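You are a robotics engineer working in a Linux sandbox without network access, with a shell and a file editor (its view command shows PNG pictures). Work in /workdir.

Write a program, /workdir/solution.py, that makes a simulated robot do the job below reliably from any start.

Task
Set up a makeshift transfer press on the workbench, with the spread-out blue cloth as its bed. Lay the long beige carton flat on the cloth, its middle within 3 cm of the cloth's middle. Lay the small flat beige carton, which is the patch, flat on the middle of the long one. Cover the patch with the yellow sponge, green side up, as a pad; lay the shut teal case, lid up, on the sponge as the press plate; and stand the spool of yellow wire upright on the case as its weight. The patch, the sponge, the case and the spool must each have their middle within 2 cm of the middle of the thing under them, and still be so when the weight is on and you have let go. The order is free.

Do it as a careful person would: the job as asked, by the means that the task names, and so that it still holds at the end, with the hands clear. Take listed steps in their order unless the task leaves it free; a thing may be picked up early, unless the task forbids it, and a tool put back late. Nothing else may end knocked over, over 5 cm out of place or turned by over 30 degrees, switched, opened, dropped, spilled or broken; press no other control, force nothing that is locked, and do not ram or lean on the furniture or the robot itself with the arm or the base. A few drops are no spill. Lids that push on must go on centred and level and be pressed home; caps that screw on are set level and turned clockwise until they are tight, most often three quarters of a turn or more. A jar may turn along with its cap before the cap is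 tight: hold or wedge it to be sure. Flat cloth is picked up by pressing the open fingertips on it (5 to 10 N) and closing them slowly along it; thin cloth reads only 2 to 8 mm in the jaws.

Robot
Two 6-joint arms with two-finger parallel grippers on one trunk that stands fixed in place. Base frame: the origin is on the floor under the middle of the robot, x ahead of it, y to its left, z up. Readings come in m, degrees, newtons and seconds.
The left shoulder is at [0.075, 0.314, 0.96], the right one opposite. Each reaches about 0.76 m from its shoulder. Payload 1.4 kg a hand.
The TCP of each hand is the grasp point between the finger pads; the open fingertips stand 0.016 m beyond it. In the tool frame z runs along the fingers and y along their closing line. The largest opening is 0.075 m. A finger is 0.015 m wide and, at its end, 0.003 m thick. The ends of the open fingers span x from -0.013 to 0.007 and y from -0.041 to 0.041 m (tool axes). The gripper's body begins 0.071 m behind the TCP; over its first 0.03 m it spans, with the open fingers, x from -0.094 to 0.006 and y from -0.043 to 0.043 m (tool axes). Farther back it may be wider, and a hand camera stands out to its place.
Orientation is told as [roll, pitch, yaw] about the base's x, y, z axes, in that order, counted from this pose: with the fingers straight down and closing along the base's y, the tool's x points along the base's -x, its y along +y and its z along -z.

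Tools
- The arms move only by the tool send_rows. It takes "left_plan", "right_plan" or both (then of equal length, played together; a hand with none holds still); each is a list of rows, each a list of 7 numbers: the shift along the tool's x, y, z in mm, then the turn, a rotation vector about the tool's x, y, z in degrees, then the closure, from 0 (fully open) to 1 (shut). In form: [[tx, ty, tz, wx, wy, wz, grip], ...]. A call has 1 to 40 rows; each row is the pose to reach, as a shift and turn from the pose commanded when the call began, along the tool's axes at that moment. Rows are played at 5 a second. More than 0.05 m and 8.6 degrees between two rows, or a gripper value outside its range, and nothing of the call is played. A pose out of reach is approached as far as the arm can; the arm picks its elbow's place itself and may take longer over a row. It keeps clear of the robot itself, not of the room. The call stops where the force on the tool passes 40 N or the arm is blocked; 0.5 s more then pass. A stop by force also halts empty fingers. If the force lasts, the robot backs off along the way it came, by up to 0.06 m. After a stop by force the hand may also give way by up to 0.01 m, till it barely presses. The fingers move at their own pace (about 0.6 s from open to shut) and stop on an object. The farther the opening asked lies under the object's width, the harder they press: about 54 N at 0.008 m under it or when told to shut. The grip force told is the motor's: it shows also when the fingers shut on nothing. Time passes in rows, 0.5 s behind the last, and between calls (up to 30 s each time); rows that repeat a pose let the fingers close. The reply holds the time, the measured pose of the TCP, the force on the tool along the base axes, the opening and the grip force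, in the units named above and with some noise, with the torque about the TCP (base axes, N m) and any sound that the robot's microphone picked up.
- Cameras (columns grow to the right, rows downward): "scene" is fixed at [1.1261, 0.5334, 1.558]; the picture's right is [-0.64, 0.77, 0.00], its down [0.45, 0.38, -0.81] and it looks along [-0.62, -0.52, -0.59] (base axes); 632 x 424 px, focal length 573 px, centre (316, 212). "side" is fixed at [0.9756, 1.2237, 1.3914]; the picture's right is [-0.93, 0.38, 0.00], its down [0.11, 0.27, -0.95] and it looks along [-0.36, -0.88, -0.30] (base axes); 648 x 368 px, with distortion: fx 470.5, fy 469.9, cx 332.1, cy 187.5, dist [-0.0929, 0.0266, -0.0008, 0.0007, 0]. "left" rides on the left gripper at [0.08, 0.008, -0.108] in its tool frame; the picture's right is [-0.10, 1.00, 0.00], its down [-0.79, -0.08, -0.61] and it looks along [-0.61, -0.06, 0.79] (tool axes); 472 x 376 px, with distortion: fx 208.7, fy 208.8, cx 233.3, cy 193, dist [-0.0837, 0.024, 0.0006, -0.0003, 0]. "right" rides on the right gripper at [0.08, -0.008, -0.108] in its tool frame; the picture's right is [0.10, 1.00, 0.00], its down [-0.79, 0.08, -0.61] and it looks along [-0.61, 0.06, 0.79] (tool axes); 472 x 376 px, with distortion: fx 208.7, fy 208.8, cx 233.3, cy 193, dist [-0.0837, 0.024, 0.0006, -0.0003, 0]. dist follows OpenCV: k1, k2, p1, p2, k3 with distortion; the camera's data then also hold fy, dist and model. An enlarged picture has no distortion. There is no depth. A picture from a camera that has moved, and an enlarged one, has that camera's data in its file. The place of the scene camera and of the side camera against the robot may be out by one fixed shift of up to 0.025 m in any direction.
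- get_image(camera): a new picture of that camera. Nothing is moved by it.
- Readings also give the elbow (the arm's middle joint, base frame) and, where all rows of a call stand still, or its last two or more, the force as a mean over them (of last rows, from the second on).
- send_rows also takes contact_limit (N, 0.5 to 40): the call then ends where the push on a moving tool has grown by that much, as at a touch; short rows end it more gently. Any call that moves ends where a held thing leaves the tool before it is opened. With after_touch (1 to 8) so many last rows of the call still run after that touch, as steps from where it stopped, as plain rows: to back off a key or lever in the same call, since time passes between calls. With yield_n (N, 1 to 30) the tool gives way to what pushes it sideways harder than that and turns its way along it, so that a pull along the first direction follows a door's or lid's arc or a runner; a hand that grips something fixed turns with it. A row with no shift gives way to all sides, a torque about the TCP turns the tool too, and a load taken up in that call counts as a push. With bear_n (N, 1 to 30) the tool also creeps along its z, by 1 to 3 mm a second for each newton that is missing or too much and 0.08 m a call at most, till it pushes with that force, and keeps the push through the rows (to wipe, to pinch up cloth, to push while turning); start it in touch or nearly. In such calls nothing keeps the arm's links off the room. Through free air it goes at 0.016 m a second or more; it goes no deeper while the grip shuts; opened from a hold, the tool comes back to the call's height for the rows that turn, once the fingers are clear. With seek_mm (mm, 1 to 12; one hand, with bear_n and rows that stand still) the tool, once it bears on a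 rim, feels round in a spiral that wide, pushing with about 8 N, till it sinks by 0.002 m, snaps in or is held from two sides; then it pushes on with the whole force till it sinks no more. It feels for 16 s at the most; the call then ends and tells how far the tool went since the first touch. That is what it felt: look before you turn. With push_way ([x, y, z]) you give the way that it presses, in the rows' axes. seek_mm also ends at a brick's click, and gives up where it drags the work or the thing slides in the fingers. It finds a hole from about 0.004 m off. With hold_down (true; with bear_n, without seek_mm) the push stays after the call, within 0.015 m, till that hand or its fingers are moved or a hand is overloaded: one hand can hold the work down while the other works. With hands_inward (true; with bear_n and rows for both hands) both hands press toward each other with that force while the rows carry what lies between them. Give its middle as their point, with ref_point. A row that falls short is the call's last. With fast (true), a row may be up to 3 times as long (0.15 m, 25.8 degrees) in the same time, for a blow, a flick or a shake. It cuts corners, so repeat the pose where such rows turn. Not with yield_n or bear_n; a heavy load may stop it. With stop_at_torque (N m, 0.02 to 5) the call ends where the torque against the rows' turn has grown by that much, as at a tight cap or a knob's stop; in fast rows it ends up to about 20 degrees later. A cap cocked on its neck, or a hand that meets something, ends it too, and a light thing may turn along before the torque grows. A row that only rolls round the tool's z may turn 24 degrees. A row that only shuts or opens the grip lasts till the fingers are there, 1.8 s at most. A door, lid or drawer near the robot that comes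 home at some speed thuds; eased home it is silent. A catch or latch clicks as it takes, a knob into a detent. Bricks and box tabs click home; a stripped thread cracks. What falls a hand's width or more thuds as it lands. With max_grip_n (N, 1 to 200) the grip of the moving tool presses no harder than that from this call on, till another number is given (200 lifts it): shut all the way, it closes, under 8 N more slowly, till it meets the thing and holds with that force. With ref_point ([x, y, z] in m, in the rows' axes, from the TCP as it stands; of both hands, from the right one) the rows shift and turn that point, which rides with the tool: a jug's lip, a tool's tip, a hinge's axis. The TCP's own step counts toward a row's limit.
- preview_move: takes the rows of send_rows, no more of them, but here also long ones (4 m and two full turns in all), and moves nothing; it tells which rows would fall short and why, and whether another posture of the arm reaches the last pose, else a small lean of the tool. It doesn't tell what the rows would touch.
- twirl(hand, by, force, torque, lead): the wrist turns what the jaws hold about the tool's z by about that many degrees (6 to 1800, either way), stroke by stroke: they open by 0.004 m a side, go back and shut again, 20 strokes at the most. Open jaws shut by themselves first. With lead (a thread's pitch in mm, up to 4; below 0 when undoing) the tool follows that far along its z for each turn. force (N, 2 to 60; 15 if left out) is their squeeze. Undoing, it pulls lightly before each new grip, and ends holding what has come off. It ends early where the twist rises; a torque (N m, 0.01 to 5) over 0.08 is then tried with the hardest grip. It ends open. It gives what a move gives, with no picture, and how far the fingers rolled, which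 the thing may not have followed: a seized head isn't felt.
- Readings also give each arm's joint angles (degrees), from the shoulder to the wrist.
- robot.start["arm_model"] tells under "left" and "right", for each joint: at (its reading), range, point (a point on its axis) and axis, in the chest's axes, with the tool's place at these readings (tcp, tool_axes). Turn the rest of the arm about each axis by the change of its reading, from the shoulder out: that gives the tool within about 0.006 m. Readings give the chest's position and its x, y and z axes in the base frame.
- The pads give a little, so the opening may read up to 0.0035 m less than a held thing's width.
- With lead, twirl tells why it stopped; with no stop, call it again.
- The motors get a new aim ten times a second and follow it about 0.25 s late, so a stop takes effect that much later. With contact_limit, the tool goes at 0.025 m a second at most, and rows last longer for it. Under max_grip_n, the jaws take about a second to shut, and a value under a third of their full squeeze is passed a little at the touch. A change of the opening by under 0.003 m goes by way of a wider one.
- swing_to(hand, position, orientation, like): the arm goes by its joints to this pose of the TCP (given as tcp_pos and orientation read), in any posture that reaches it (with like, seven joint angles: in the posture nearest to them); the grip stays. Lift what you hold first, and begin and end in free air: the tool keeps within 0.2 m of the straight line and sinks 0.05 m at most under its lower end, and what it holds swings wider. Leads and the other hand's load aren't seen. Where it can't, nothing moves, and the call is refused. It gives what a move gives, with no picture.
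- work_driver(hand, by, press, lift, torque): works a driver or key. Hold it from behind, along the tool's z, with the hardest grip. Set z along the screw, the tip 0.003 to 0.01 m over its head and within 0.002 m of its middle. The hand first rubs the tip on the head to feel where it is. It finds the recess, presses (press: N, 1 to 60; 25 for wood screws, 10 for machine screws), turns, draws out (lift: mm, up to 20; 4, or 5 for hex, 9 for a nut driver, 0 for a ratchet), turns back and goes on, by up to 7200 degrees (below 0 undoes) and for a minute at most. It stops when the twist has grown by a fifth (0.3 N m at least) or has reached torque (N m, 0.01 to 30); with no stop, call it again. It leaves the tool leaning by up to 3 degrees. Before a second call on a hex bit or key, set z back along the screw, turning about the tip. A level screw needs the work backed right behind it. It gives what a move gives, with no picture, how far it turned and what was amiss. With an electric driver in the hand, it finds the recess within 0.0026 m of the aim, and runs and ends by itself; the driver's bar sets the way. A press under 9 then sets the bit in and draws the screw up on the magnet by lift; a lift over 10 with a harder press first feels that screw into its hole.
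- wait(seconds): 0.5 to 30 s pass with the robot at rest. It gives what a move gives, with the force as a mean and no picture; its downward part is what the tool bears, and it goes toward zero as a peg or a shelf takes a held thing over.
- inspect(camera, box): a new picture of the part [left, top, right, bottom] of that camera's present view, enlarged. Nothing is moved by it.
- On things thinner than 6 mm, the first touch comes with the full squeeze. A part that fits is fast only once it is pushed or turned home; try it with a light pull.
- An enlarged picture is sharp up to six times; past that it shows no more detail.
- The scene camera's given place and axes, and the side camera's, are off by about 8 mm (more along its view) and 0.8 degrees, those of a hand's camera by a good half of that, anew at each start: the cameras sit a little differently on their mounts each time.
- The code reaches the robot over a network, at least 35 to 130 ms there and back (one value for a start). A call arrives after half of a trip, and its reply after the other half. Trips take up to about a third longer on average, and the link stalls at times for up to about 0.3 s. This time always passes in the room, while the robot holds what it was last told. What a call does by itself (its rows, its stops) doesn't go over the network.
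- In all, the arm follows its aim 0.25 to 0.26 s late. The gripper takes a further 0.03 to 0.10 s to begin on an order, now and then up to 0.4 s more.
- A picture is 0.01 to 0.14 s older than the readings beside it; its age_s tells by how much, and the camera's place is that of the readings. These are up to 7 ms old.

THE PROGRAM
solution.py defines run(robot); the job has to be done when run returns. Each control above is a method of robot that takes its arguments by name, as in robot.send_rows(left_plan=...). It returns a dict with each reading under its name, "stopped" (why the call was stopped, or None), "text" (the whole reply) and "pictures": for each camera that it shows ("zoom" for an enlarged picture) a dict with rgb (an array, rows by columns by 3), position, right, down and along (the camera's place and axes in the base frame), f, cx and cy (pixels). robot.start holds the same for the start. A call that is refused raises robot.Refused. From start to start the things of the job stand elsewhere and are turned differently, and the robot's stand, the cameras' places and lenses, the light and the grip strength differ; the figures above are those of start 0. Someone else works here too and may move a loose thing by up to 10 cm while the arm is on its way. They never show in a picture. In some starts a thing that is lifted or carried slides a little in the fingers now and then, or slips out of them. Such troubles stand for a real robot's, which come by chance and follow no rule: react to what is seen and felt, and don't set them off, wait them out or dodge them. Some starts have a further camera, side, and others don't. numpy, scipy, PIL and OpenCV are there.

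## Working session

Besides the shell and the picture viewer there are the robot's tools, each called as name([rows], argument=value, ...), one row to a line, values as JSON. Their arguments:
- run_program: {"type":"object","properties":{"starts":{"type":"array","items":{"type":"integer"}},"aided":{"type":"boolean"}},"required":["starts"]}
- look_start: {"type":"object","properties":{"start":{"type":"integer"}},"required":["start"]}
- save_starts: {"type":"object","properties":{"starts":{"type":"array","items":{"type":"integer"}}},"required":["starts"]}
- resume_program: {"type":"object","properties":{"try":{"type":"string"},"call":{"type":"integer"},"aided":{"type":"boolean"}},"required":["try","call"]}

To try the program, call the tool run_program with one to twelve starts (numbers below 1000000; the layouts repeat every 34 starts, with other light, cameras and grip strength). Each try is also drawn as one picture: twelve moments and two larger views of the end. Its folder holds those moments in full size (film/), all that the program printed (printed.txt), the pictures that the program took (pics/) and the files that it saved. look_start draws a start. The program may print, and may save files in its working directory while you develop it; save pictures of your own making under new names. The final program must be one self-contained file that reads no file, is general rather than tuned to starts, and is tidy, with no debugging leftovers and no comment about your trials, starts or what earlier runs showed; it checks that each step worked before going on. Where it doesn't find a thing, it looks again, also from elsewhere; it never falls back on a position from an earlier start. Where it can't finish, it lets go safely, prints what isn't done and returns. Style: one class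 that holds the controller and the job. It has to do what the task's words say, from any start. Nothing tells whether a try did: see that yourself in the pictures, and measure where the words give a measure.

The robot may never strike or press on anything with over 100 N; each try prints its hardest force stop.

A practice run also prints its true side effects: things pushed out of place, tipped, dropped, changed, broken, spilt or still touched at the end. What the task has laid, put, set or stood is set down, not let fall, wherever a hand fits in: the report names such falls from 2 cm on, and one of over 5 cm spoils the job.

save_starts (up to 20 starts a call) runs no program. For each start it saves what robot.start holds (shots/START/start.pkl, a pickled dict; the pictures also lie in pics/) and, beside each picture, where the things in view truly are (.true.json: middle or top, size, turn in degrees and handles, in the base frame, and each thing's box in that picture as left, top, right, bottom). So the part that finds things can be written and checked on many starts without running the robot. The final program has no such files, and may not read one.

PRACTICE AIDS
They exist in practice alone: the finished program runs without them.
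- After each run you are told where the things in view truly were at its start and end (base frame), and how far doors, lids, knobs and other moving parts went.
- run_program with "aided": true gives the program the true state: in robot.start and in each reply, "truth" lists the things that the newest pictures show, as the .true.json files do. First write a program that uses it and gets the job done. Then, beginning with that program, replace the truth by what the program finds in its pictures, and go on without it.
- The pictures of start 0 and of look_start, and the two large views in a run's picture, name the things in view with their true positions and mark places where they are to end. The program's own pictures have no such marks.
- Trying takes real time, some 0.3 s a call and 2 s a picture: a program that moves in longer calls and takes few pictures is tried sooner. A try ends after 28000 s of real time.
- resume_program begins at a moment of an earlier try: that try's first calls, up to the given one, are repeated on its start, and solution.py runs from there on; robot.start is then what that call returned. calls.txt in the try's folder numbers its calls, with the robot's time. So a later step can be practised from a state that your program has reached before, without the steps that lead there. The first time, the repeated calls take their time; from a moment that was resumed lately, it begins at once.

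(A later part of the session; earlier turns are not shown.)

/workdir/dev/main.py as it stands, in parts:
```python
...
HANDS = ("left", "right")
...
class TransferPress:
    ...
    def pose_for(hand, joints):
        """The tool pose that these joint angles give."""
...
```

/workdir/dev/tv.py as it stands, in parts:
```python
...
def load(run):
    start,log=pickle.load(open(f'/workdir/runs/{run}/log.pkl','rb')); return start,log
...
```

```bash
cd /workdir/dev; cat src/e_move.py src/f_look.py
```

```text
    # ------------------------------------------------------------------ moving

    def read_pose(self, hand):
        axes = Rotation.from_euler("xyz", self.readings[hand + "_orientation"], degrees=True).as_matrix()
        return frame(self.readings[hand + "_tcp_pos"], axes @ FINGERS_DOWN)

    def tool(self, hand):
        return self.as_true(hand, self.read_pose(hand))

    def gap(self, hand):
        return self.readings[hand + "_finger_gap"]

    def take_aim(self, hand):
        """Command the pose that the tool is read at, so that the commanded pose is known again."""
        pose = self.aims[hand] = self.read_pose(hand)
        self.headings[hand] = np.zeros(6)
        angles = Rotation.from_matrix(pose[:3, :3] @ FINGERS_DOWN).as_euler("xyz", degrees=True)
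        try:
            self.readings = self.robot.swing_to(hand=hand, position=pose[:3, 3].tolist(), orientation=angles.tolist(),
                                                like=list(self.readings[hand + "_joint angles"]))
        except self.robot.Refused:
            pass

    def send(self, hand, poses, **options):
        """Play commanded poses, in as many rows as their distances take.  A call that is stopped is a setback."""
        path = []
        for start, goal in zip([self.aims[hand], *poses], poses):
            shift = goal[:3, 3] - start[:3, 3]
            twist = Rotation.from_matrix(goal[:3, :3] @ start[:3, :3].T).as_rotvec()
            count = 1 + int(max(np.linalg.norm(shift) / 0.04, np.degrees(np.linalg.norm(twist)) / 8))
            path += [nudge(start, shift * k / count, twist * k / count) for k in range(1, count + 1)]
        for first in range(0, len(path), 40):
            steps = np.linalg.inv(self.aims[hand]) @ path[first:first + 40]
            rows = np.c_[1000 * steps[:, :3, 3], Rotation.from_matrix(steps[:, :3, :3]).as_rotvec(degrees=True),
                         np.full(len(steps), self.grips[hand])]
            self.readings = self.robot.send_rows(**{hand + "_plan": rows.tolist()}, **options)
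            self.aims[hand] = self.aims[hand] @ steps[-1]
            if self.readings["stopped"]:
                reason = self.readings["stopped"]
                self.take_aim(hand)
                raise Setback(f"the {hand} arm stopped: {reason}")

    def follow(self, hand, poses, press=0.0):
        """Lead the tool through true poses.  Each joint is commanded ahead by what friction and load hold
        it back, and by what it takes to press down with `press` newtons."""
        have = self.joints_for(hand, self.read_pose(hand))[0]
        limit = 2.5 * JOINT_PLAY + 0.8
        lead = np.clip(self.joints_for(hand, self.aims[hand])[0] - have, -limit, limit)
        commands = []
        for want in self.joints_for(hand, self.as_read(hand, poses))[0]:
            way = np.where(abs(want - have) > 0.04, np.sign(want - have), self.headings[hand])
            lead = lead + 0.7 * JOINT_PLAY * (way - self.headings[hand])
            have, self.headings[hand] = want, way
            joints = np.clip(want + lead, [-140, -85, FOREARM_BEND + 6, -87, -87, -117], [165, 115, 170, 87, 87, 117])
            commands.append(self.pose_for(hand, joints))
        self.send(hand, np.array(commands))

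    @staticmethod
    def between(hand, start, goal, step):
        """Poses from start to goal, eased in and out, along an arc about the arm's base."""
        offsets = [pose[:3, 3] - ARM_BASE[hand] for pose in (start, goal)]
        sweep = wrap(heading(offsets[1]) - heading(offsets[0]))
        swung_back = turn("z", -sweep)
        twist = Rotation.from_matrix(start[:3, :3].T @ swung_back @ goal[:3, :3]).as_rotvec()
        rows = max(np.linalg.norm(offsets[1] - offsets[0]) / step, (np.degrees(np.linalg.norm(twist)) + abs(sweep)) / 6)
        share = 0.5 - 0.5 * np.cos(np.linspace(0, np.pi, int(1.6 * rows) + 2)[1:, None])
        straight = frame(offsets[0] + share * (swung_back @ offsets[1] - offsets[0]),
                         start[:3, :3] @ Rotation.from_rotvec(share * twist).as_matrix())
        return frame(ARM_BASE[hand], turn("z", share[:, 0] * sweep)) @ straight

    def glide(self, hand, goal, tolerance=None, step=0.012):
        """Move straight to a true pose; with a tolerance, correct until the readings are that near to it."""
        self.follow(hand, self.between(hand, self.tool(hand), goal, step))
        for _ in range(4 if tolerance else 0):
            if np.linalg.norm(self.tool(hand)[:3, 3] - goal[:3, 3]) < tolerance:
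                break
            self.follow(hand, goal[None])

    def clearance(self, hand, poses):
        """Least distance of the hand and its load from the bench and from the things on it."""
        balls = np.vstack([HAND_BALLS, FINGER_BALLS])
        if hand in self.held:
            name, held = self.held[hand]
            spots = carry(held, np.vstack([part.spots[::5] for part in PARTS[name]]))
            balls = np.vstack([balls, np.c_[spots, np.zeros(len(spots))]])
        gaps = [self.distance(poses, balls, name, place) for name, place in self.places.items()]
        return np.min([np.min(carry(poses, balls[:, :3])[..., 2] - balls[:, 3], -1) - CLOTH_TOP, *gaps], 0)

    def travel(self, hand, goal):
        """Go to a true pose in free air, on the lowest path that stays clear of everything."""
        start = self.tool(hand)
        step = 0.018 if hand in self.held else 0.028
        ends = np.array([start, goal])
        enough = min(0.03, self.clearance(hand, ends).min() - 0.002)
        path = self.between(hand, start, goal, step)
        for level in np.arange(ends[:, 2, 3].min() + 0.02, 1.15, 0.02):
            if self.clearance(hand, path).min() >= enough:
                break
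            corners = ends.copy()
            corners[:, 2, 3] = np.maximum(ends[:, 2, 3], level)
            stations = [start, *(self.within_reach(hand, corner) for corner in corners), goal]
            path = np.vstack([self.between(hand, a, b, step) for a, b in zip(stations, stations[1:])])
        self.follow(hand, path)

    def within_reach(self, hand, pose):
        """The pose, drawn in toward the arm's base as far as it takes to reach it."""
        inward = unit((ARM_BASE[hand] - pose[:3, 3]) * [1, 1, 0])
        options = nudge(pose, np.arange(0, 0.2, 0.002)[:, None] * inward)
        stretch = self.joints_for(hand, self.as_read(hand, options))[1]
        return options[np.argmax(stretch < FULL_STRETCH - 0.002)]

    def stand_off(self, hand, pose, height):
        """A pose above the given one, and a little back along the fingers."""
        return self.within_reach(hand, nudge(pose, height * (UP - 0.5 * pose[:3, 2] * [1, 1, 0])))

    @staticmethod
    def radial_pose(hand, azimuth, radius, height, tilt):
        axes = turn("z", azimuth)
        position = ARM_BASE[hand] * [1, 1, 0] + axes @ [radius, 0, height]
        return frame(position, axes @ turn("y", -tilt) @ FINGERS_DOWN)

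    def park(self, hand):
        """Draw the arm in, out of the other's way and out of the scene camera's view of the bench."""
        rest = self.radial_pose(hand, self.homes[hand], 0.28, 1.08, 28)
        if np.linalg.norm(self.tool(hand)[:3, 3] - rest[:3, 3]) > 0.04:
            self.travel(hand, rest)

    def set_grip(self, hand, closure, force=200):
        self.grips[hand] = closure
        self.send(hand, np.repeat(self.aims[hand][None], 3, 0), max_grip_n=force)

    # ------------------------------------------------------------------ finding things

    def resting_height(self, spot):
        on_cloth = self.cloth is not None and cv2.pointPolygonTest(self.cloth, tuple(map(float, spot[:2])), False) > 0
        return CLOTH_TOP if on_cloth else BENCH

    def screens(self, skip=(), hand=None):
        """The parts that may hide things: other things, and the hand that looks, with its load."""
        parts = [(part, place) for name, place in self.places.items() if name not in skip for part in PARTS[name]]
        if hand:
            tool = self.tool(hand)
            parts += [(FINGERS[side], tool @ frame([0, side * self.gap(hand) / 2, 0])) for side in FINGERS]
            parts.append((GRIPPER_BODY, tool))
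            if hand in self.held and self.held[hand][0] not in skip:
                name, held = self.held[hand]
                parts += [(part, tool @ held) for part in PARTS[name]]
        return parts

    def find_cloth(self, view):
        """Note the cloth's outline and middle, if enough of it shows."""
        mask = cv2.morphologyEx((view.likeness["blue"] > 0.5).astype(np.uint8), cv2.MORPH_OPEN, np.ones((3, 3)))
        patches = sorted(cv2.findContours(mask, cv2.RETR_EXTERNAL, cv2.CHAIN_APPROX_NONE)[0], key=cv2.contourArea)
        rims = [self.unproject(view, patch[:, 0], CLOTH_TOP)[:, :2] for patch in patches[::-1][:4] if len(patch) > 40]
        if rims:
            rim = np.vstack([rim for rim in rims if np.linalg.norm(rim.mean(0) - rims[0].mean(0)) < 0.25])
            outline = cv2.convexHull(rim.astype(np.float32))
            centre, sides, _ = cv2.minAreaRect(outline)
            if 0.28 < min(sides) and max(sides) < 0.40:
                self.cloth, self.middle = outline, np.array(centre)

    def best_match(self, view, name, pose, span, rise, screens):
        """The pose near the given one, at any heading, in which the thing's colours match best."""
        steps = np.linspace(-span, span, 2 * round(span / 0.004) + 1)
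        shifts = np.array(list(product(steps, steps, np.linspace(-rise, rise, 2 * round(rise / 0.004) + 1))))
        best = (-1, pose)
        for yaw in range(0, 180, {SPOOL: 180, LONG: 6}.get(name, 15)):
            turned = nudge(pose, 0, np.radians(yaw) * UP)
            scores = self.match(view, {name: turned}, shifts, screens)
            if scores.max() > best[0]:
                best = scores.max(), nudge(turned, shifts[scores.argmax()])
        return best

    def likely_places(self, view, name):
        """Poses at which the bench, seen from above, shows the thing's top, its flank, and bare ground around."""
        length, width, height = SIZE[name]
        grid = np.mgrid[0.15:1.05:0.004, -0.9:0.7:0.004, BENCH + height:1].squeeze().transpose(1, 2, 0)
        pixels = self.project(view, grid)[0]
        top, flank, wood, cloth = (self.sample(view.likeness[colour], pixels)
                                   for colour in (PARTS[name][-1].colour, PARTS[name][0].colour, "wood", "blue"))
        around = (1 - top) * (0.3 + 0.7 * np.max([flank, wood, cloth], 0))
        offsets = np.mgrid[-0.1:0.101:0.004, -0.1:0.101:0.004].transpose(1, 2, 0)
        yaws, scores = np.arange(0, 180, 10), []
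        for yaw in yaws:
            beyond = np.max(abs(offsets @ turn("z", yaw)[:2, :2]) - [length / 2, width / 2], -1)
            inside, ring = (mask / mask.sum() for mask in (beyond < -0.002, (beyond > 0.002) & (beyond < 0.016)))
            scores.append(cv2.filter2D(top, -1, inside) * cv2.filter2D(around, -1, ring)
                          * (0.4 + 0.6 * ramp(cv2.filter2D(flank, -1, ring), 0, 0.1)))
        best = np.max(scores, 0)
        peaks = np.argwhere((best == cv2.dilate(best, np.ones((15, 15)))) & (best > 0.08))
        for row, column in sorted(peaks, key=lambda peak: -best[tuple(peak)])[:4]:
            spot = grid[row, column]
            yaw = yaws[np.argmax([score[row, column] for score in scores])]
            yield frame([*spot[:2], self.resting_height(spot)], turn("z", yaw))

    def search(self, view, name, screens):
        """Look for a thing all over a picture.  Gives a score (0 to 1) and its pose."""
        best = (0, None)
        for pose in self.likely_places(view, name):
            for guess in (pose, self.best_match(view, name, pose, 0.012, 0, screens)[1]):
                best = max(best, self.confirm(view, name, guess, screens), key=lambda pair: pair[0])
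        return best

    def confirm(self, view, name, pose, screens):
        """Fit a lying thing in a picture whose camera may be nearer or farther than thought.  Gives a score
        (0 to 1) and the thing's pose."""
        moved, found = self.fit(view, {name: pose}, {name: [0.04, 0.04, 0.03, 0, 0, 0.3]}, [0] * 6, UP, screens, 0.008)
        ray = moved[name][:3, 3] + SIZE[name][2] / 2 * UP - view.pose[:3, 3]
        rise = pose[2, 3] - moved[name][2, 3]
        score = found[name] * self.match(view, moved, np.zeros((1, 3)), screens)[0] * ramp(abs(rise), 0.09, 0.05)
        return score, nudge(moved[name], ray * rise / ray[2])

    def scene_view(self, around=None):
        """A picture from the scene camera: whole, or enlarged about some points."""
        if around is None:
            picture = self.robot.get_image(camera="scene")["pictures"]["scene"]
        else:
            whole = self.wholes["scene"]
            whole.pose = self.scene_pose
            picture = self.robot.inspect(camera="scene", box=self.box_about(whole, around, 12))["pictures"]["zoom"]
        view = self.view_of("scene", picture)
        view.pose = view.pose if self.scene_pose is None else self.scene_pose
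        return view

    def box_about(self, view, points, margin):
        """The part of a picture, of the picture's own shape, that holds the points."""
        size = np.array(view.rgb.shape[1::-1])
        pixels = np.clip(self.project(view, points)[0], 0, size)
        half = size * np.clip(np.max((np.ptp(pixels, axis=0) + 2 * margin) / size), 0.2, 1) / 2
        centre = np.clip((pixels.min(0) + pixels.max(0)) / 2, half, size - half)
        return [int(edge) for edge in (*(centre - half), *(centre + half))]

    def survey(self):
        """Find the cloth and all things that are not yet stacked in the scene camera's picture."""
        view = self.scene_view()
        self.find_cloth(view)
        for name in LAYERS[len(self.stack):]:
            score, place = self.search(view, name, self.screens(skip=LAYERS[len(self.stack):]))
            if score > 0.3:
                self.places[name] = place
        if self.scene_pose is None and self.places:
            spreads = {name: [0.05, 0.05, 0, 0, 0, 0.2] for name in self.places}
            for _ in range(2):
                self.places.update(self.fit(view, self.places, spreads, [0, 0, 0.02, 0.012, 0.012, 0],
                                            view.pose[:3, 3], reach=0.004)[0])
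            self.scene_pose = view.pose
            self.find_cloth(view)

    def hand_view(self, hand, around, margin):
        """An enlarged picture from a hand's camera, with the camera's true pose as far as it is known."""
        whole = self.wholes[hand]
        mount = nudge(self.mounts[hand], self.mount_errors.get(hand, 0))
        whole.pose = self.tool(hand) @ mount
        picture = self.robot.inspect(camera=hand, box=self.box_about(whole, around, margin))["pictures"]["zoom"]
        view = self.view_of(hand, picture)
        view.read, view.mount = view.pose @ np.linalg.inv(self.mounts[hand]), mount
        view.pose = self.as_true(hand, view.read) @ mount
        return view

    def calibrate(self, hand):
        """Learn how the hand's camera really sits, from where it sees the fingertips against the cloth."""
        toward = np.r_[self.middle, 0] - ARM_BASE[hand]
        for veer in (0, 10, -10, 20):
            self.travel(hand, self.radial_pose(hand, heading(toward) + veer, min(np.hypot(*toward[:2]) - 0.1, 0.46),
                                               1.0, 24))
            tips = np.array([TIP * [1, side, 1] for side in (-1, 1)])
            view = self.hand_view(hand, carry(self.tool(hand), tips), 50)
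            view.pose = view.mount
            pixels = [self.fingertip(view, pixel) for pixel in self.project(view, tips)[0]]
            if all(pixel is not None for pixel in pixels):
                rays = unit(np.c_[(pixels - view.centre) / view.focal, [1, 1]]) @ view.mount[:3, :3].T
                across = [np.eye(3) - np.outer(ray, ray) for ray in rays]
                eye = np.linalg.solve(sum(across), across[0] @ tips[0] + across[1] @ tips[1])
                if np.linalg.norm(eye - view.mount[:3, 3]) < 0.02:
                    self.mount_errors[hand] = eye - view.mount[:3, 3]
                    return
        self.mount_errors[hand] = np.zeros(3)

    @staticmethod
    def fingertip(view, pixel):
        """The topmost point of the dark finger near a pixel, or None if what lies behind it is too dark."""
        half = int(0.1 * view.focal)
        corner = np.maximum(pixel.astype(int) - half, 0)
        light = view.rgb[corner[1]:corner[1] + 2 * half, corner[0]:corner[0] + 2 * half].max(2)
        light = cv2.resize(cv2.GaussianBlur(light, (0, 0), 0.5), None, fx=3, fy=3)
        behind, finger = np.percentile(light[:half], 20), np.percentile(light[-half:], 8)
        labels = cv2.connectedComponents((light < (behind + finger) / 2).astype(np.uint8))[1]
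        if behind < 1.6 * finger or not labels[-1].any():
            return None
        rows, columns = np.nonzero(labels == np.bincount(labels[-1][labels[-1] > 0]).argmax())
        if rows.min() == 0:
            return None
        return corner + np.array([columns[rows < rows.min() + 9].mean() + 0.5, rows.min()]) / 3 - 0.5

    def corners(self, name, pose):
        return carry(pose, slab(*SIZE[name][:2], [(0, 0), (SIZE[name][2], 0)]))

    def look(self, hand, names, doubt):
        """Look at a thing, or at the layers of the stack, and at what the hand holds.  `doubt` tells how far
        (m) they may be from where they are thought to be.  Tells whether they were seen."""
        around = [self.corners(name, self.places[name]) for name in names]
        if hand in self.held:
            around.append(self.corners(self.held[hand][0], self.tool(hand) @ self.held[hand][1]))
        view = self.hand_view(hand, np.vstack(around), 15 + 1200 * doubt)
        if hand in self.held:
            self.see_held(hand, view)
        return bool(names) and self.see_lying(hand, view, names, doubt)

    def see_lying(self, hand, view, names, doubt):
        """Fit lying things in a hand's picture, and learn from them where the hand truly is."""
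        start, screens = view.pose, self.screens(names, hand)
        poses = {name: self.places[name] for name in names}
        guesses = [(np.zeros(3), poses)]
        if len(names) == 1:
            pose = self.best_match(view, names[0], poses[names[0]], doubt, min(doubt, 0.016), screens)[1]
            guesses.append((pose[:3, 3] - poses[names[0]][:3, 3], {names[0]: frame(poses[names[0]][:3, 3], pose[:3, :3])}))
            spreads = {names[0]: [0, 0, 0, 0, 0, 0.2]}
        else:
            steps = np.linspace(-doubt, doubt, 2 * round(doubt / 0.003) + 1)
            shifts = np.array(list(product(steps, steps, steps[abs(steps) < 0.017])))
            guesses.append((shifts[self.match(view, poses, shifts, screens).argmax()], poses))
            spreads = {name: [0.001, 0.001, 0.001, 0.015, 0.015, 0.03] for name in names}
            spreads[names[-1]] = [0.004, 0.004, 0.002, 0.03, 0.03, 0.1]
        best = None
        for shift, guess in guesses:
            view.pose = nudge(start, -shift)
            tool = view.pose @ np.linalg.inv(view.mount)
            seen_from = self.screens(names) + [(part, nudge(pose, -shift)) for part, pose in self.screens(LAYERS, hand)]
            moved, found = self.fit(view, guess, spreads, [0.01, 0.01, 0.01, 0.03, 0.03, 0.002], tool[:3, 3], seen_from)
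            score = np.mean(list(found.values())) + self.match(view, moved, np.zeros((1, 3)), seen_from)[0]
            if best is None or score > best[0]:
                best = score, view.pose, moved, found
        score, view.pose, moved, found = best
        if max(found.values()) < 0.5:
            return False
        tool = view.pose @ np.linalg.inv(view.mount)
        self.errors[hand] = tool[:3, 3] - view.read[:3, 3], view.read[:3, :3].T @ tool[:3, :3]
        self.places.update({name: moved[name] for name in names if found[name] > 0.4})
        return True

    def see_held(self, hand, view):
        """Fit the thing in the hand, which may have slid."""
        name, held = self.held[hand]
        tool = view.pose @ np.linalg.inv(view.mount)
        screens = self.screens(LAYERS, hand)
        moved, found = self.fit(view, {name: tool @ held}, {name: [0.005] * 3 + [0.08] * 3}, [0] * 6, UP, screens)
        if found[name] > 0.45:
            self.held[hand] = name, np.linalg.inv(tool) @ moved[name]
```

```bash
cd /workdir/dev; cat src/g_job.py hooks.py x4.py ed.py tv.py; cat x1.py; ls ../runs
```

```text
    # ------------------------------------------------------------------ the job

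    def goal_of(self, name):
        """Where the middle of a layer's underside belongs."""
        index = LAYERS.index(name)
        below = [layer for layer in self.stack if LAYERS.index(layer) < index]
        if not below:
            return np.r_[self.middle, CLOTH_TOP + sum(SIZE[layer][2] for layer in LAYERS[:index])]
        height = self.places[below[-1]][2, 3] + sum(SIZE[layer][2] for layer in LAYERS[len(below) - 1:index])
        return np.r_[self.places[below[:2][-1]][:2, 3], height]

    def pick(self, name, goal, hand):
        """Take a thing, looking again on the way down."""
        if hand not in self.mount_errors:
            self.calibrate(hand)
        group = self.stack + [name] if self.places[name][2, 3] > CLOTH_TOP + 0.008 else [name]
        for height, doubt in ((0.08, 0.04), (SIZE[name][2] + 0.012, 0.012), (0, 0)):
            plan = self.plan(name, goal, self.places, [hand])
            if plan is None or plan.blockers:
                raise Setback(f"the {name} lies otherwise than thought")
            if height == 0:
                break
            if height == 0.08:
                self.travel(hand, self.stand_off(hand, plan.pose, height))
            else:
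                self.glide(hand, self.stand_off(hand, plan.pose, height), 0.003)
            if not self.look(hand, group, doubt):
                raise Setback(f"the {name} is not where it was")
        self.glide(hand, plan.pose, 0.0015, step=0.008)
        self.set_grip(hand, 1.0, GRASPS[name][4])
        if self.gap(hand) < 0.02:
            raise Setback(f"the fingers missed the {name}")
        held = np.linalg.inv(self.tool(hand)) @ self.places.pop(name)
        held[1, 3] = 0
        self.held[hand] = name, held
        self.glide(hand, self.within_reach(hand, nudge(self.tool(hand), 0.045 * UP)))

    def put(self, hand, goal, stacking):
        """Set the held thing down, on the stack or else on the cloth, and look at how it lies."""
        name = self.held[hand][0]
        under = list(self.stack) if stacking else []
        for height, doubt in ((0.045, 0.03), (0.012, 0.009), (-0.001, 0)):
            goal = self.goal_of(name) if stacking else goal
            poses, cost = self.settings(hand, self.held[hand][1][None], goal, self.places)
            pose = self.within_reach(hand, nudge(poses[0], height * UP))
            if height > 0.04:
                self.travel(hand, pose)
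            else:
                self.glide(hand, pose, 0.0015, step=0.008)
            if doubt:
                self.look(hand, under, doubt)
        place = self.tool(hand) @ self.held.pop(hand)[1]
        self.places[name] = frame([*place[:2, 3], goal[2]], turn("z", heading(place[:3, 0])))
        self.set_grip(hand, 0.0)
        self.glide(hand, self.stand_off(hand, self.tool(hand), 0.06))
        if not self.look(hand, under + [name], 0.009):
            raise Setback(f"the {name} is not where it was put")
        if stacking:
            self.stack.append(name)

    def work(self):
        for hand in HANDS:
            self.take_aim(hand)
            start = self.tool(hand)
            radius = np.hypot(*(start[:2, 3] - ARM_BASE[hand][:2]))
            self.glide(hand, self.radial_pose(hand, self.homes[hand], radius, max(start[2, 3], 1.02), 30), step=0.025)
            self.park(hand)
        for name in LAYERS:
            self.survey()
            plan = self.plan(name, self.goal_of(name), self.places)
            self.pick(name, self.goal_of(name), plan.hand)
            self.put(plan.hand, self.goal_of(name), True)
            self.park(plan.hand)


def run(robot):
    TransferPress(robot).work()


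# ======================= dev hooks =======================
import pickle, copy, time, traceback
np.set_printoptions(precision=1, suppress=True, linewidth=220)
_V = open("verbose.txt", "w"); _LOG = []; _N = [0]; _T0 = time.time()
def _v(*a): print(f"[{_N[0]}]", *a, file=_V, flush=True)
_TN = {LONG: 'test leads carton', PATCH: 'bits carton', SPONGE: 'sponge', CASE: 'teal bit case', SPOOL: 'small yellow wire spool'}
class _Spy:
    def __init__(s, robot): s._r = robot; s.start = robot.start; s.Refused = robot.Refused; s.truth = {}; s.pic = None
    def __getattr__(s, n):
        def call(**k):
            _N[0] += 1
            r = getattr(s._r, n)(**k)
            if r.get('pictures'):
                s.pic = r['pictures']
                for t in r.get('truth') or []: s.truth[t['name']] = t
            if r.get('stopped') or 'short' in r.get('text', '') or 'sound' in r.get('text', ''):
                _v('   !!', n, r.get('stopped'), [l for l in r['text'].split('\n') if not l.startswith(('left_', 'right_', 'chest'))])
            return r
        return call
def _state(p): return copy.deepcopy({k: v for k, v in p.__dict__.items() if k not in ('robot', 'wholes', 'readings')} | {'readings': {k: v for k, v in p.readings.items() if k not in ('pictures', 'truth', 'arm_model')}})
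def _ps(T): return f"{T[:3,3]*1000} y{heading(T[:3,0]):.0f} t{np.degrees(np.arccos(np.clip(abs(T[2,2]),0,1))):.1f}"
def _tr(p, n):
    t = p.robot.truth.get(_TN[n]); return '' if t is None else f"TRUE {np.array(t['centre'])*1000} y{t.get('yaw',0)+90:.0f} t{t.get('tilt')}"
def _wrap(name, after, before=None):
    f = getattr(TransferPress, name, None)
    if f is None: return
    def g(p, *a, **k):
        b = before(p, *a, **k) if before else None
        try: r = f(p, *a, **k)
        except Exception as e: _v(name, 'RAISED', repr(e)); raise
        if after: after(p, r, b, *a, **k)
        return r
    setattr(TransferPress, name, g)
def _err(p, h): return f"err {p.errors[h][0]*1000} {Rotation.from_matrix(p.errors[h][1]).as_rotvec(degrees=True)}"
_F = {}
def _fit(p, r, b, *a, **k): _F.update({n: round(float(x), 2) for n, x in r[1].items()})
_wrap('fit', _fit)
def _look(p, r, b, h, names, *a, **k):
    _LOG.append(('look', _N[0], b, (h, names, *a), p.robot.pic, copy.deepcopy(p.robot.truth), _state(p)))
    _v('look', h, r, _err(p, h), {n: _F.get(n) for n in names}); _F2 = dict(_F); _F.clear()
    for n in names:
        if n in p.places: _v('      ', n, _ps(p.places[n]), _tr(p, n))
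    if h in p.held: n, T = p.held[h]; _v('       held', n, _F2.get(n), T[:3, 3] * 1000, _ps(p.tool(h) @ T), _tr(p, n))
_wrap('look', _look, lambda p, *a, **k: _state(p))
def _survey(p, r, b, *a, **k):
    _LOG.append(('survey', _N[0], b, a, p.robot.pic, copy.deepcopy(p.robot.truth), _state(p)))
    _v('survey', None if p.middle is None else p.middle * 1000, p.robot.truth.get('microfibre cloth', {}).get('centre'), p.stack)
    for n in p.places: _v('      ', n, _ps(p.places[n]), _tr(p, n))
_wrap('survey', _survey, lambda p, *a, **k: _state(p))
def _mv(tag): return lambda p, r, b, h, goal, *a, **k: _v(tag, h, _ps(goal), 'miss', (p.tool(h) - goal)[:3, 3] * 1000, f'calls {_N[0]-b} slack {p.slack(h, goal)*1000:.0f} F', p.readings[h + '_contact_force'], 'gap', p.gap(h))
_wrap('glide', _mv('glide'), lambda *a, **k: _N[0]); _wrap('travel', _mv('travel'), lambda *a, **k: _N[0])
_wrap('set_grip', lambda p, r, b, h, *a, **k: _v('grip', h, a, p.gap(h), p.readings[h + '_grip_force']))
_wrap('calibrate', lambda p, r, b, h: (_v('calib', h, p.mount_errors[h] * 1000, p.casts), _LOG.append(('calib', _N[0], None, (h,), p.robot.pic, None, _state(p)))))
for _n in ('pick', 'put', 'pull', 'shift_aside', 'recover', 'transfer'):
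    _wrap(_n, None, lambda p, *a, _n=_n, **k: _v('==', _n, [x for x in a if isinstance(x, (str, bool))], 'clock', p.readings['clock'], f'real {time.time()-_T0:.0f}'))
def run(robot):
    try: TransferPress(_Spy(robot)).work()
    except Exception: traceback.print_exc(file=_V); print(traceback.format_exc()[-400:])
    finally: pickle.dump((robot.start, _LOG), open('log.pkl', 'wb')); _v(f'real {time.time()-_T0:.0f}')

def _work(p):
    rng = np.random.default_rng(1); out = []
    for hand in HANDS: p.take_aim(hand)
    for hand in HANDS:
        az0 = heading(np.array([0.5, 0]) - ARM_BASE[hand][:2]) * 0.5
        for k in range(9):
            r = (0.4, 0.55, 0.64)[k % 3]
            base = p.radial_pose(hand, az0 + rng.uniform(-8, 8), r, 1.0, {0.4: 32, 0.55: 42, 0.64: 56}[r])
            steps = [np.zeros(3), np.array([0, 0, -0.02])] + [rng.normal(0, 1, 3) * s * [0.6, 1, 1] for s in (0.006, 0.003)]
            pose = base
            for j, d in enumerate(steps):
                pose = nudge(pose, d); q0 = p.joints_for(hand, p.read_pose(hand))[0]; c0 = p.joints_for(hand, p.aims[hand])[0]
                path = p.between(hand, p.aims[hand], pose, 0.025 if j == 0 else 0.008)
                p.send(hand, path); qs = [p.joints_for(hand, p.read_pose(hand))[0]]
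                for _ in range(3 if j < 2 else 1):
                    p.readings = p.robot.wait(seconds=0.5); qs.append(p.joints_for(hand, p.read_pose(hand))[0])
                out.append((hand, j, c0, q0, p.joints_for(hand, path)[0], np.array(qs), p.readings[hand + '_joint angles'], p.readings[hand + '_contact_force']))
        p.send(hand, p.between(hand, p.aims[hand], p.radial_pose(hand, p.homes[hand], 0.28, 1.08, 28), 0.025))
    pickle.dump(out, open('mov.pkl', 'wb'))
TransferPress.work = _work
def sub(f,a,b):
    f='/workdir/dev/'+f; s=open(f).read(); assert s.count(a)==1,(f,s.count(a),a); open(f,'w').write(s.replace(a,b))
def swap(f,name,new):
    """replace a method by new text"""
    import re
    f='/workdir/dev/'+f; s=open(f).read(); m=re.search(r'(    @staticmethod\n)?    def '+name+r'\(.*?(?=\n    @staticmethod|\n    def |\n    # ---|\n\ndef |\Z)',s,re.S); assert m,name
    open(f,'w').write(s[:m.start()]+new.strip('\n')+'\n'+s[m.end():])
A,B,C,D,E,F,G=['src/'+n+'.py' for n in 'a_geom b_things c_vision d_plan e_move f_look g_job'.split()]
import pickle,sys,glob,time,copy,numpy as np
np.set_printoptions(precision=2,suppress=True,linewidth=200)
from main import *
TN={LONG:'test leads carton',PATCH:'bits carton',SPONGE:'sponge',CASE:'teal bit case',SPOOL:'small yellow wire spool'}
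def true_poses(truth):
    T={t['name']:t for t in truth}; B={}
    for k,n in TN.items():
        if n not in T: continue
        t=T[n]; c=np.array(t['centre'],float)
        if k==SPONGE:
            C=np.array(t['corners']); e=max((C[1]-C[0],C[2]-C[1]),key=lambda e:np.hypot(*e[:2])); yaw=heading(e); c[2]-=.016
        else: yaw=t['yaw']+90; c[2]=t['foot_top_z'][0]
        B[k]=frame(c,turn('z',yaw))
    return B
def draw(p,view,poses,screens=(),z=2):
    im=cv2.resize(view.rgb.astype(np.uint8),None,fx=z,fy=z,interpolation=cv2.INTER_CUBIC)
    for n,T in poses.items():
        oth=[(q,poses[o]) for o in poses if o!=n for q in PARTS[o]]
        for e in p.edges(view,n,T,[*screens,*oth]):
            nr,off,st=p.find_edges(view,e,.001); px=p.project(view,e.points)[0]
            for a,s,o in zip(px,st,off): cv2.circle(im,tuple(int(round(((v+.5)*z-.5)*8)) for v in a),10,(0,255,0) if s>.25 else (255,0,0),-1,cv2.LINE_AA,3)
    return im
def sheet(ims,cols,out='/workdir/dev/v.png'):
    h=max(i.shape[0] for i in ims); w=max(i.shape[1] for i in ims); M=np.zeros((h*((len(ims)+cols-1)//cols),w*cols,3),np.uint8)
    for k,i in enumerate(ims): M[k//cols*h:k//cols*h+i.shape[0],k%cols*w:k%cols*w+i.shape[1]]=i
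    cv2.imwrite(out,M[...,::-1])
class Replay:
    class Refused(Exception): pass
    def __init__(s,start): s.start=start; s.pic=None
    def get_image(s,**k): return {'pictures':s.pic}
    inspect=get_image
def load(run):
    start,log=pickle.load(open(f'/workdir/runs/{run}/log.pkl','rb')); return start,log
def revive(start,state,pic):
    r=Replay(start); p=TransferPress(r); p.__dict__.update(copy.deepcopy(state)); r.pic=pic; return p

KP = np.array([80, 80, 80, 10, 10, 10.])
def _pull_pose(p, hand, spot, tilt, roll):
    axes = turn("z", heading(spot - ARM_BASE[hand])) @ turn("y", -tilt) @ FINGERS_DOWN @ turn("z", roll)
    off = np.degrees(np.arcsin(((axes @ WRIST) @ np.cross(UP, unit((spot - ARM_BASE[hand]) * [1, 1, 0]))) / np.hypot(*(spot - ARM_BASE[hand])[:2])))
    axes = turn("z", -off) @ axes
    tips = np.array([(x, y, 0.016) for x in (-0.002, 0.006) for y in (-0.003, 0.003)]) @ axes.T
    return frame(spot - tips[tips[:, 2].argmin()], axes)
def _work(p):
    for hand in HANDS:
        p.take_aim(hand)
        start = p.tool(hand)
        radius = np.hypot(*(start[:2, 3] - ARM_BASE[hand][:2]))
        p.glide(hand, p.radial_pose(hand, p.homes[hand], radius, max(start[2, 3], 1.02), 30), step=0.025)
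        p.park(hand)
    p.survey()
    dist = lambda n, h: np.hypot(*(p.places[n][:3, 3] - ARM_BASE[h])[:2])
    name, hand = max([(LONG, 'left'), (SPOOL, 'right')], key=lambda x: dist(*x))
    p.calibrate(hand)
    for press in (1.5, 3, 5):
        az = heading(p.places[name][:3, 3] - ARM_BASE[hand])
        p.travel(hand, p.within_reach(hand, p.radial_pose(hand, az, dist(name, hand) - 0.09, 1.0, 45)))
        p.look(hand, [name], 0.05); p.look(hand, [name], 0.008)
        p.set_grip(hand, 1.0, 10)
        T = p.places[name]; inward = unit((ARM_BASE[hand] - T[:3, 3]) * [1, 1, 0])
        if name == LONG:
            inward = T[:3, 0] * np.sign(T[:3, 0] @ inward); spot = T[:3, 3] + 0.064 * inward + 0.016 * UP
        else: spot = T[:3, 3] + 0.003 * inward + 0.04 * UP
        sign = -1 if hand == 'left' else 1
        best = None
        for roll in (30, 45, 60, 70):
            for tilt in range(46, 80, 2):
                for sg in (-1, 1):
                    P = _pull_pose(p, hand, spot, tilt, sg * roll)
                    low = np.min(carry(P, HAND_BALLS[:, :3])[:, 2] - HAND_BALLS[:, 3]) - BENCH
                    sl = p.slack(hand, nudge(P, 0.01 * UP))
                    c = -min(sl, 0.008) * 1000 - min(low, 0.02) * 300 + tilt * 0.05 + roll * 0.02
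                    if best is None or c < best[0]: best = c, P, tilt, sg * roll, low, sl
        c, P, tilt, roll, low, sl = best
        _v('pull', name, press, tilt, roll, low, sl)
        p.travel(hand, p.within_reach(hand, nudge(P, 0.03 * UP)))
        p.glide(hand, p.within_reach(hand, nudge(P, 0.012 * UP)), 0.002)
        p.look(hand, [name], 0.012)
        P = _pull_pose(p, hand, spot, tilt, roll)
        p.glide(hand, p.within_reach(hand, nudge(P, 0.004 * UP)), 0.002)
        have = p.joints_for(hand, p.read_pose(hand))[0]; lead = p.joints_for(hand, p.aims[hand])[0] - have - 0.7 * JOINT_PLAY * p.headings[hand]
        def go(poses, forces, tag):
            cmds = []
            for T, f in zip(poses, forces):
                q = p.joints_for(hand, p.as_read(hand, T))[0]
                dz = np.array([p.pose_for(hand, q + 0.01 * e)[2, 3] - p.pose_for(hand, q)[2, 3] for e in np.eye(6)]) / np.radians(0.01)
                q = q + lead - np.degrees(f * dz / KP); q[2] = max(q[2], FOREARM_BEND + 3)
                cmds.append(p.pose_for(hand, q))
            p.send(hand, np.array(cmds))
            T = p.tool(hand)
            _v(tag, 'miss', (T - poses[-1])[:3, 3] * 1000, 'tilt', np.degrees(np.arccos(-T[2, 2])).round(1), 'dq', q - p.joints_for(hand, p.read_pose(hand))[0], 'F', p.readings[hand + '_contact_force'], p.readings[hand + '_torque'])
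        go([P] * 5, np.linspace(0, press, 5), 'press')
        p.robot.get_image(camera='scene'); _v('    ', _tr(p, name))
        go([nudge(P, s * inward) for s in np.linspace(0, 0.03, 9)], [press] * 9, 'drag')
        p.robot.get_image(camera='scene'); _v('    ', _tr(p, name))
        Q = nudge(P, 0.03 * inward)
        go([Q] * 4 + [nudge(Q, h * UP) for h in (0.005, 0.012, 0.02, 0.03)], [press * .7, press * .4, 0, 0, 0, 0, 0, 0], 'off')
        p.headings[hand] *= 0
        p.robot.get_image(camera='scene'); _v('    ', _tr(p, name))
        p.travel(hand, p.within_reach(hand, p.radial_pose(hand, az, dist(name, hand) - 0.12, 1.0, 45)))
        p.set_grip(hand, 0.0)
        p.survey()
TransferPress.work = _work
003_start1
004_start8
005_start30
006_start12
006_start25
007_start10
007_start4
008_start1
008_start12
009_start25
009_start8
010_start30
010_start4
010_start5
011_start14
012_start14
013_start14
014_start14
014_start25
014_start5
```

```bash
cd /workdir/dev; cat > t7.py <<'E'
from tv import *
np.set_printoptions(precision=2,suppress=True,linewidth=200)
P=TransferPress
for run in ('014_start14','014_start25','014_start5'):
    out=pickle.load(open(f'../runs/{run}/mov.pkl','rb'))
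    print(run)
    for j in range(4):
        d=[]
        for hand,jj,c0,q0,path,qs,ja,F in out:
            if jj!=j: continue
            pos=np.array([P.pose_for(hand,q)[:3,3] for q in qs])
            d.append(np.linalg.norm(np.diff(pos,axis=0),axis=1)*1000)
        d=np.array(d); print(' step',j,'settle mm mean',d.mean(0),'max',d.max(0))
    # error vs direction
    for hand in HANDS:
        rows=[]
        for k in range(6):
            e=[];s=[]
            for h,jj,c0,q0,path,qs,ja,F in out:
                if h!=hand: continue
                mv=qs[-1][k]-q0[k]
                if abs(mv)>0.15:
                    e.append(path[-1][k]-qs[-1][k]); s.append(np.sign(mv))
            e=np.array(e);s=np.array(s)
            rows.append(f"+{e[s>0].mean():.2f}({e[s>0].std():.2f}) -{e[s<0].mean():.2f}({e[s<0].std():.2f})")
        print(' ',hand,' | '.join(rows))
E
python t7.py
```

```text
014_start14
 step 0 settle mm mean [0.24 0.08 0.06] max [0.73 0.17 0.14]
 step 1 settle mm mean [0.33 0.11 0.13] max [1.44 0.22 0.42]
 step 2 settle mm mean [0.12] max [0.37]
 step 3 settle mm mean [0.21] max [0.91]
  left +0.23(0.10) --0.15(0.06) | +0.72(0.13) -0.04(0.54) | +0.05(0.24) --0.75(0.36) | +0.50(0.41) --0.07(0.22) | +0.16(0.18) --0.25(0.23) | +0.12(0.28) --0.18(0.09)
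  right +0.17(0.07) --0.27(0.09) | +0.51(0.33) --0.60(0.19) | +0.24(0.26) --0.21(0.49) | +0.26(0.44) --0.38(0.28) | +0.38(0.25) --0.05(0.09) | +0.06(0.15) --0.32(0.23)
014_start25
 step 0 settle mm mean [0.27 0.09 0.1 ] max [1.12 0.33 0.17]
 step 1 settle mm mean [0.23 0.2  0.1 ] max [1.83 1.74 0.32]
 step 2 settle mm mean [0.28] max [1.85]
 step 3 settle mm mean [0.29] max [2.14]
  left +0.21(0.10) --0.19(0.08) | +0.61(0.20) --0.29(0.54) | +0.31(0.25) --0.37(0.39) | +0.30(0.34) --0.38(0.32) | +0.25(0.21) --0.28(0.20) | +0.28(0.17) --0.17(0.15)
  right +0.14(0.09) --0.16(0.09) | +0.09(0.53) --0.72(0.34) | +0.23(0.34) --0.50(0.40) | +0.47(0.34) --0.09(0.45) | +0.34(0.31) --0.08(0.15) | +0.04(0.19) --0.36(0.08)
014_start5
 step 0 settle mm mean [0.2  0.1  0.08] max [0.41 0.36 0.22]
 step 1 settle mm mean [0.26 0.1  0.1 ] max [1.22 0.17 0.17]
 step 2 settle mm mean [0.13] max [0.3]
 step 3 settle mm mean [0.25] max [0.99]
  left +0.16(0.08) --0.21(0.07) | +0.54(0.21) --0.64(0.26) | +0.51(0.48) --0.31(0.25) | +0.25(0.31) --0.61(0.33) | +0.14(0.21) --0.13(0.22) | +0.27(0.17) --0.16(0.13)
  right +0.28(0.09) --0.23(0.10) | +0.54(0.25) --0.44(0.35) | +0.46(0.24) --0.17(0.33) | +0.24(0.37) --0.62(0.30) | +0.32(0.11) -0.02(0.08) | +0.13(0.12) --0.34(0.04)
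```

```bash
cd /workdir/dev; cat > t7.py <<'E'
from tv import *
np.set_printoptions(precision=2,suppress=True,linewidth=200,formatter={'float':lambda x:f'{x:6.2f}'})
P=TransferPress
out=pickle.load(open(f'../runs/014_start14/mov.pkl','rb'))
for hand,jj,c0,q0,path,qs,ja,F in out[:28]:
    want=P.pose_for(hand,path[-1])[:3,3]; got=P.pose_for(hand,qs[-1])[:3,3]
    print(jj,len(path),'dcmd',path[-1]-c0,'moved',qs[-1]-q0,'lead',path[-1]-qs[-1],'miss',(got-want)*1000)
E
python t7.py; grep -n "" ../runs/011_start14/verbose.txt | head -60
```

```text
0 14 dcmd [-16.75   3.12   6.65 -42.67   0.39  -0.40] moved [-16.55   2.38   6.66 -42.34   0.49  -0.35] lead [ -0.16   0.70   0.01  -0.31  -0.10  -0.01] miss [ -1.22   1.84   4.20]
1 5 dcmd [  0.00   0.07   4.46  -4.53   0.00   0.00] moved [ -0.12   0.23   4.29  -4.62   0.07  -0.10] lead [ -0.04   0.54   0.18  -0.22  -0.16   0.10] miss [ -0.12   0.74   4.30]
2 2 dcmd [  0.45   0.61   1.07  -1.68  -0.24   0.38] moved [  0.24   0.55   1.22  -1.76  -0.08   0.12] lead [  0.17   0.60   0.04  -0.14  -0.32   0.36] miss [ -0.67  -0.34   4.02]
3 1 dcmd [  0.28   0.29   0.03  -0.32  -0.15   0.24] moved [  0.17   0.32  -0.02  -0.20   0.01   0.14] lead [  0.28   0.57   0.08  -0.25  -0.48   0.46] miss [ -1.00  -0.68   3.93]
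0 10 dcmd [ -2.38  25.86 -38.33   2.47   0.39  -0.62] moved [ -1.97  25.99 -37.79   1.90  -0.11  -0.14] lead [ -0.13   0.44  -0.45   0.31   0.02  -0.02] miss [ -0.18   1.29   1.80]
1 5 dcmd [  0.00  -0.48   5.32  -4.85  -0.00   0.00] moved [ -0.05  -0.22   4.44  -4.21  -0.03   0.04] lead [ -0.07   0.19   0.43  -0.32   0.05  -0.06] miss [  0.42   0.49   3.90]
2 1 dcmd [  0.25   0.19  -0.34   0.15  -0.17   0.19] moved [  0.14  -0.00   0.05  -0.05  -0.02   0.03] lead [  0.04   0.38   0.04  -0.12  -0.09   0.10] miss [ -0.50  -0.07   3.53]
3 1 dcmd [ -0.22   0.44  -0.59   0.15   0.14  -0.16] moved [ -0.13   0.05  -0.14   0.10   0.09  -0.10] lead [ -0.04   0.77  -0.41  -0.07  -0.04   0.04] miss [ -1.68   1.04   4.32]
0 6 dcmd [ -1.73  12.49 -17.31  -9.18   0.03  -0.03] moved [ -1.50  12.41 -16.87  -9.14  -0.08   0.06] lead [ -0.28   0.85  -0.85  -0.11   0.07  -0.05] miss [ -1.78   3.76   2.60]
1 4 dcmd [  0.00  -0.62   5.67  -5.04  -0.00   0.00] moved [ -0.16  -0.34   4.20  -4.66   0.05  -0.04] lead [ -0.11   0.57   0.62  -0.49   0.02  -0.01] miss [  0.42   1.16   9.30]
2 1 dcmd [  0.11   0.63  -0.71   0.08  -0.09   0.06] moved [  0.01   0.43  -0.02  -0.11  -0.01   0.01] lead [ -0.02   0.76  -0.07  -0.29  -0.06   0.04] miss [ -1.13   0.82   6.85]
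3 1 dcmd [ -0.13  -0.35   0.62  -0.27   0.11  -0.07] moved [ -0.04  -0.09   0.28  -0.29   0.04  -0.02] lead [ -0.11   0.50   0.27  -0.27   0.01  -0.01] miss [  0.17   1.19   6.63]
0 16 dcmd [ -0.34 -39.12  40.10  23.01  -0.02   0.01] moved [ -0.32 -38.16  40.46  21.70  -0.06   0.40] lead [ -0.12  -0.46  -0.08   1.04   0.05  -0.39] miss [  4.22  -0.49  -1.90]
1 4 dcmd [  0.00   0.07   4.46  -4.53  -0.00   0.00] moved [ -0.08  -0.19   4.62  -3.74   0.00  -0.15] lead [ -0.04  -0.20  -0.24   0.24   0.05  -0.24] miss [  0.12   0.31  -2.40]
2 4 dcmd [  1.19   0.81   2.77  -3.57  -0.63   1.01] moved [  0.75   0.11   2.63  -3.54  -0.10   0.46] lead [  0.40   0.50  -0.10   0.21  -0.48   0.30] miss [ -0.24  -1.63   3.07]
3 1 dcmd [ -0.27  -0.62   1.01  -0.39   0.14  -0.23] moved [ -0.10  -0.01   1.01  -0.40   0.00   0.01] lead [  0.22  -0.11  -0.10   0.21  -0.34   0.07] miss [  0.16  -0.71  -0.97]
0 11 dcmd [ -2.84  26.57 -41.01   4.43   0.49  -0.78] moved [ -2.43  25.55 -39.96   3.91   0.01  -0.56] lead [ -0.18   0.92  -1.15   0.73   0.14  -0.15] miss [ -0.87   1.92   2.50]
1 4 dcmd [ -0.00  -0.48   5.32  -4.85   0.00  -0.00] moved [ -0.06  -0.18   4.16  -3.98   0.04  -0.05] lead [ -0.12   0.62   0.01  -0.13   0.10  -0.11] miss [ -0.27   1.12   5.50]
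2 3 dcmd [  1.48  -1.10   3.26  -2.15  -0.99   1.10] moved [  1.15  -0.02   2.96  -1.93  -0.52   0.71] lead [  0.21  -0.46   0.32  -0.35  -0.36   0.28] miss [ -0.45  -1.08  -2.93]
3 2 dcmd [  0.68  -0.72   0.70   0.04  -0.45   0.50] moved [  0.64  -0.23   0.81  -0.08  -0.35   0.41] lead [  0.25  -0.96   0.20  -0.23  -0.47   0.37] miss [ -0.37  -1.21  -7.97]
0 7 dcmd [ -4.09  14.94 -22.20  -6.77   1.44  -1.60] moved [ -3.63  13.22 -21.19  -7.04   0.82  -1.06] lead [ -0.21   0.77  -0.81   0.04   0.15  -0.17] miss [ -1.33   2.80   2.40]
1 5 dcmd [  0.00  -0.62   5.67  -5.04  -0.00   0.00] moved [ -0.08  -0.40   4.78  -4.98   0.06  -0.05] lead [ -0.13   0.54   0.08  -0.02   0.08  -0.12] miss [  0.47   1.20   6.40]
2 3 dcmd [ -1.06   0.87  -1.78   0.91   0.88  -0.59] moved [ -1.09   0.59  -0.59   0.20   0.76  -0.44] lead [ -0.10   0.83  -1.11   0.68   0.20  -0.27] miss [ -0.88   1.19   2.80]
3 1 dcmd [ -0.35   0.58  -0.56  -0.01   0.29  -0.20] moved [ -0.37   0.70  -0.99  -0.01   0.40  -0.26] lead [ -0.07   0.70  -0.69   0.68   0.09  -0.21] miss [  0.23   0.68   4.64]
0 16 dcmd [  4.93 -40.30  42.36  21.93  -1.17   0.79] moved [  4.57 -39.25  41.88  21.76  -0.63   0.51] lead [  0.29  -0.34  -0.21   0.86  -0.44   0.06] miss [  2.32  -1.77  -2.20]
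1 5 dcmd [  0.00   0.07   4.46  -4.53  -0.00   0.00] moved [  0.03  -0.04   4.31  -3.87  -0.02   0.03] lead [  0.26  -0.23  -0.06   0.19  -0.42   0.03] miss [  0.32  -0.77  -1.60]
2 1 dcmd [ -0.29  -0.65   0.61   0.04   0.16  -0.25] moved [ -0.09  -0.31   0.56   0.15  -0.00   0.01] lead [  0.06  -0.57  -0.01   0.08  -0.26  -0.22] miss [  0.62   0.32  -3.67]
3 1 dcmd [ -0.23   0.11  -0.53   0.42   0.12  -0.20] moved [ -0.07  -0.07   0.10  -0.12   0.04  -0.06] lead [ -0.10  -0.38  -0.64   0.62  -0.18  -0.36] miss [  0.46   1.44  -5.35]
1:[2] glide left [ 303.4  298.3 1031.8] y180 t30.0 miss [-1.   2.1 -0.9] calls 1 slack 52 F [2.7, 0.1, 2.5] gap 0.075
2:[3] travel left [ 340.  298. 1080.] y180 t28.0 miss [-0.2 -3.6 -1.8] calls 1 slack 32 F [-2.6, 0.5, -4.1] gap 0.075
3:[5] glide right [ 497.3 -299.3 1036.2] y-180 t30.0 miss [-0.8  1.5 -4.1] calls 1 slack 53 F [6.2, -0.1, 2.6] gap 0.075
4:[6] travel right [ 340.  -299.6 1080. ] y-180 t28.0 miss [ 0.6 -1.9  2.2] calls 1 slack 32 F [3.5, -0.3, 0.9] gap 0.075
5:[7] survey [469.1 -64.6] [0.474, -0.069, 0.903] []
6:[7]        long carton [768.5 173.7 900. ] y-0 t0.0 TRUE [769. 167. 908.] y180 t0
7:[7]        patch [513.7 135.7 900. ] y47 t0.0 TRUE [519. 129. 906.] y47 t0
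8:[7]        sponge [ 373.9 -291.3  900. ] y-0 t0.0 TRUE [ 381. -292.  916.] y90 tNone
9:[7]        case [405.1 161.3 900. ] y1 t0.0 TRUE [414. 155. 908.] y180 t0
10:[7]        spool [ 677.9 -321.   900. ] y56 t0.0 TRUE [ 679. -322.  920.] y224 t0
11:[8] travel left [ 394.4    1.9 1000. ] y138 t24.0 miss [ 3.   4.5 -0.9] calls 1 slack 48 F [-4.0, 4.1, -2.3] gap 0.075
12:[9] calib left [-0.6 -0.9  3.2] {'scene': array([ 0.1, -0.2,  5. ]), 'right': array([ 0.2, -0.3,  4.9]), 'left': array([ 0.2, -0.2,  5. ]), 'side': array([ 0.1, -0.3,  5. ])}
13:[10] travel left [ 662.2  192.7 1000. ] y170 t45.0 miss [-2.8 -3.6  0.3] calls 1 slack 2 F [3.1, -1.0, 1.6] gap 0.075
14:[11] look left True err [-7.7  9.6 29. ] [ 2.4 -5.3 -2.4] {'long carton': 0.93}
15:[11]        long carton [768.5 173.7 900. ] y177 t0.0 TRUE [769. 167. 908.] y180 t0
16:[12] grip left (1.0, 10) 0.0001 0.0
17:[12] pull long carton 3 54 0 0 0
18:[13] travel left [697.6 185.4 960.3] y170 t54.0 miss [ 4.6  1.  15.5] calls 1 slack 3 F [9.4, -2.0, 2.3] gap 0.0001
19:[18] glide left [703.5 184.3 942.3] y170 t54.0 miss [ 4.6 -4.   8.8] calls 5 slack 3 F [7.1, -2.3, 3.6] gap 0.0001
20:[23] glide left [705.5 184.  934.3] y170 t54.0 miss [16.8 -1.  12.6] calls 5 slack 3 F [8.7, -2.3, 6.2] gap 0.0001
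21:[24]    !! send_rows stopped in row 5 (left hand): the arm was blocked (hand on something outside); the commanded pose is now the measured one ['clock: 41.1', "left joints allow a turn about the tool's z of: [110.0, -120.0]", 'stops so far: 1', 'stopped in row 5 (left hand): the arm was blocked (hand on something outside); the commanded pose is now the measured one']
22:Traceback (most recent call last):
23:  File "solution.py", line 920, in run
24:    try: TransferPress(_Spy(robot)).work()
25:         ~~~~~~~~~~~~~~~~~~~~~~~~~~~~~~~^^
26:  File "solution.py", line 969, in _work
27:    go([P] * 5, np.linspace(0, press, 5), 'press')
28:    ~~^^^^^^^^^^^^^^^^^^^^^^^^^^^^^^^^^^^^^^^^^^^^
29:  File "solution.py", line 966, in go
30:    p.send(hand, np.array(cmds))
31:    ~~~~~~^^^^^^^^^^^^^^^^^^^^^^
32:  File "solution.py", line 476, in send
33:    raise Setback(f"the {hand} arm stopped: {reason}")
34:<run_path>.Setback: the left arm stopped: stopped in row 5 (left hand): the arm was blocked (hand on something outside); the commanded pose is now the measured one
35:[25] real 31
```

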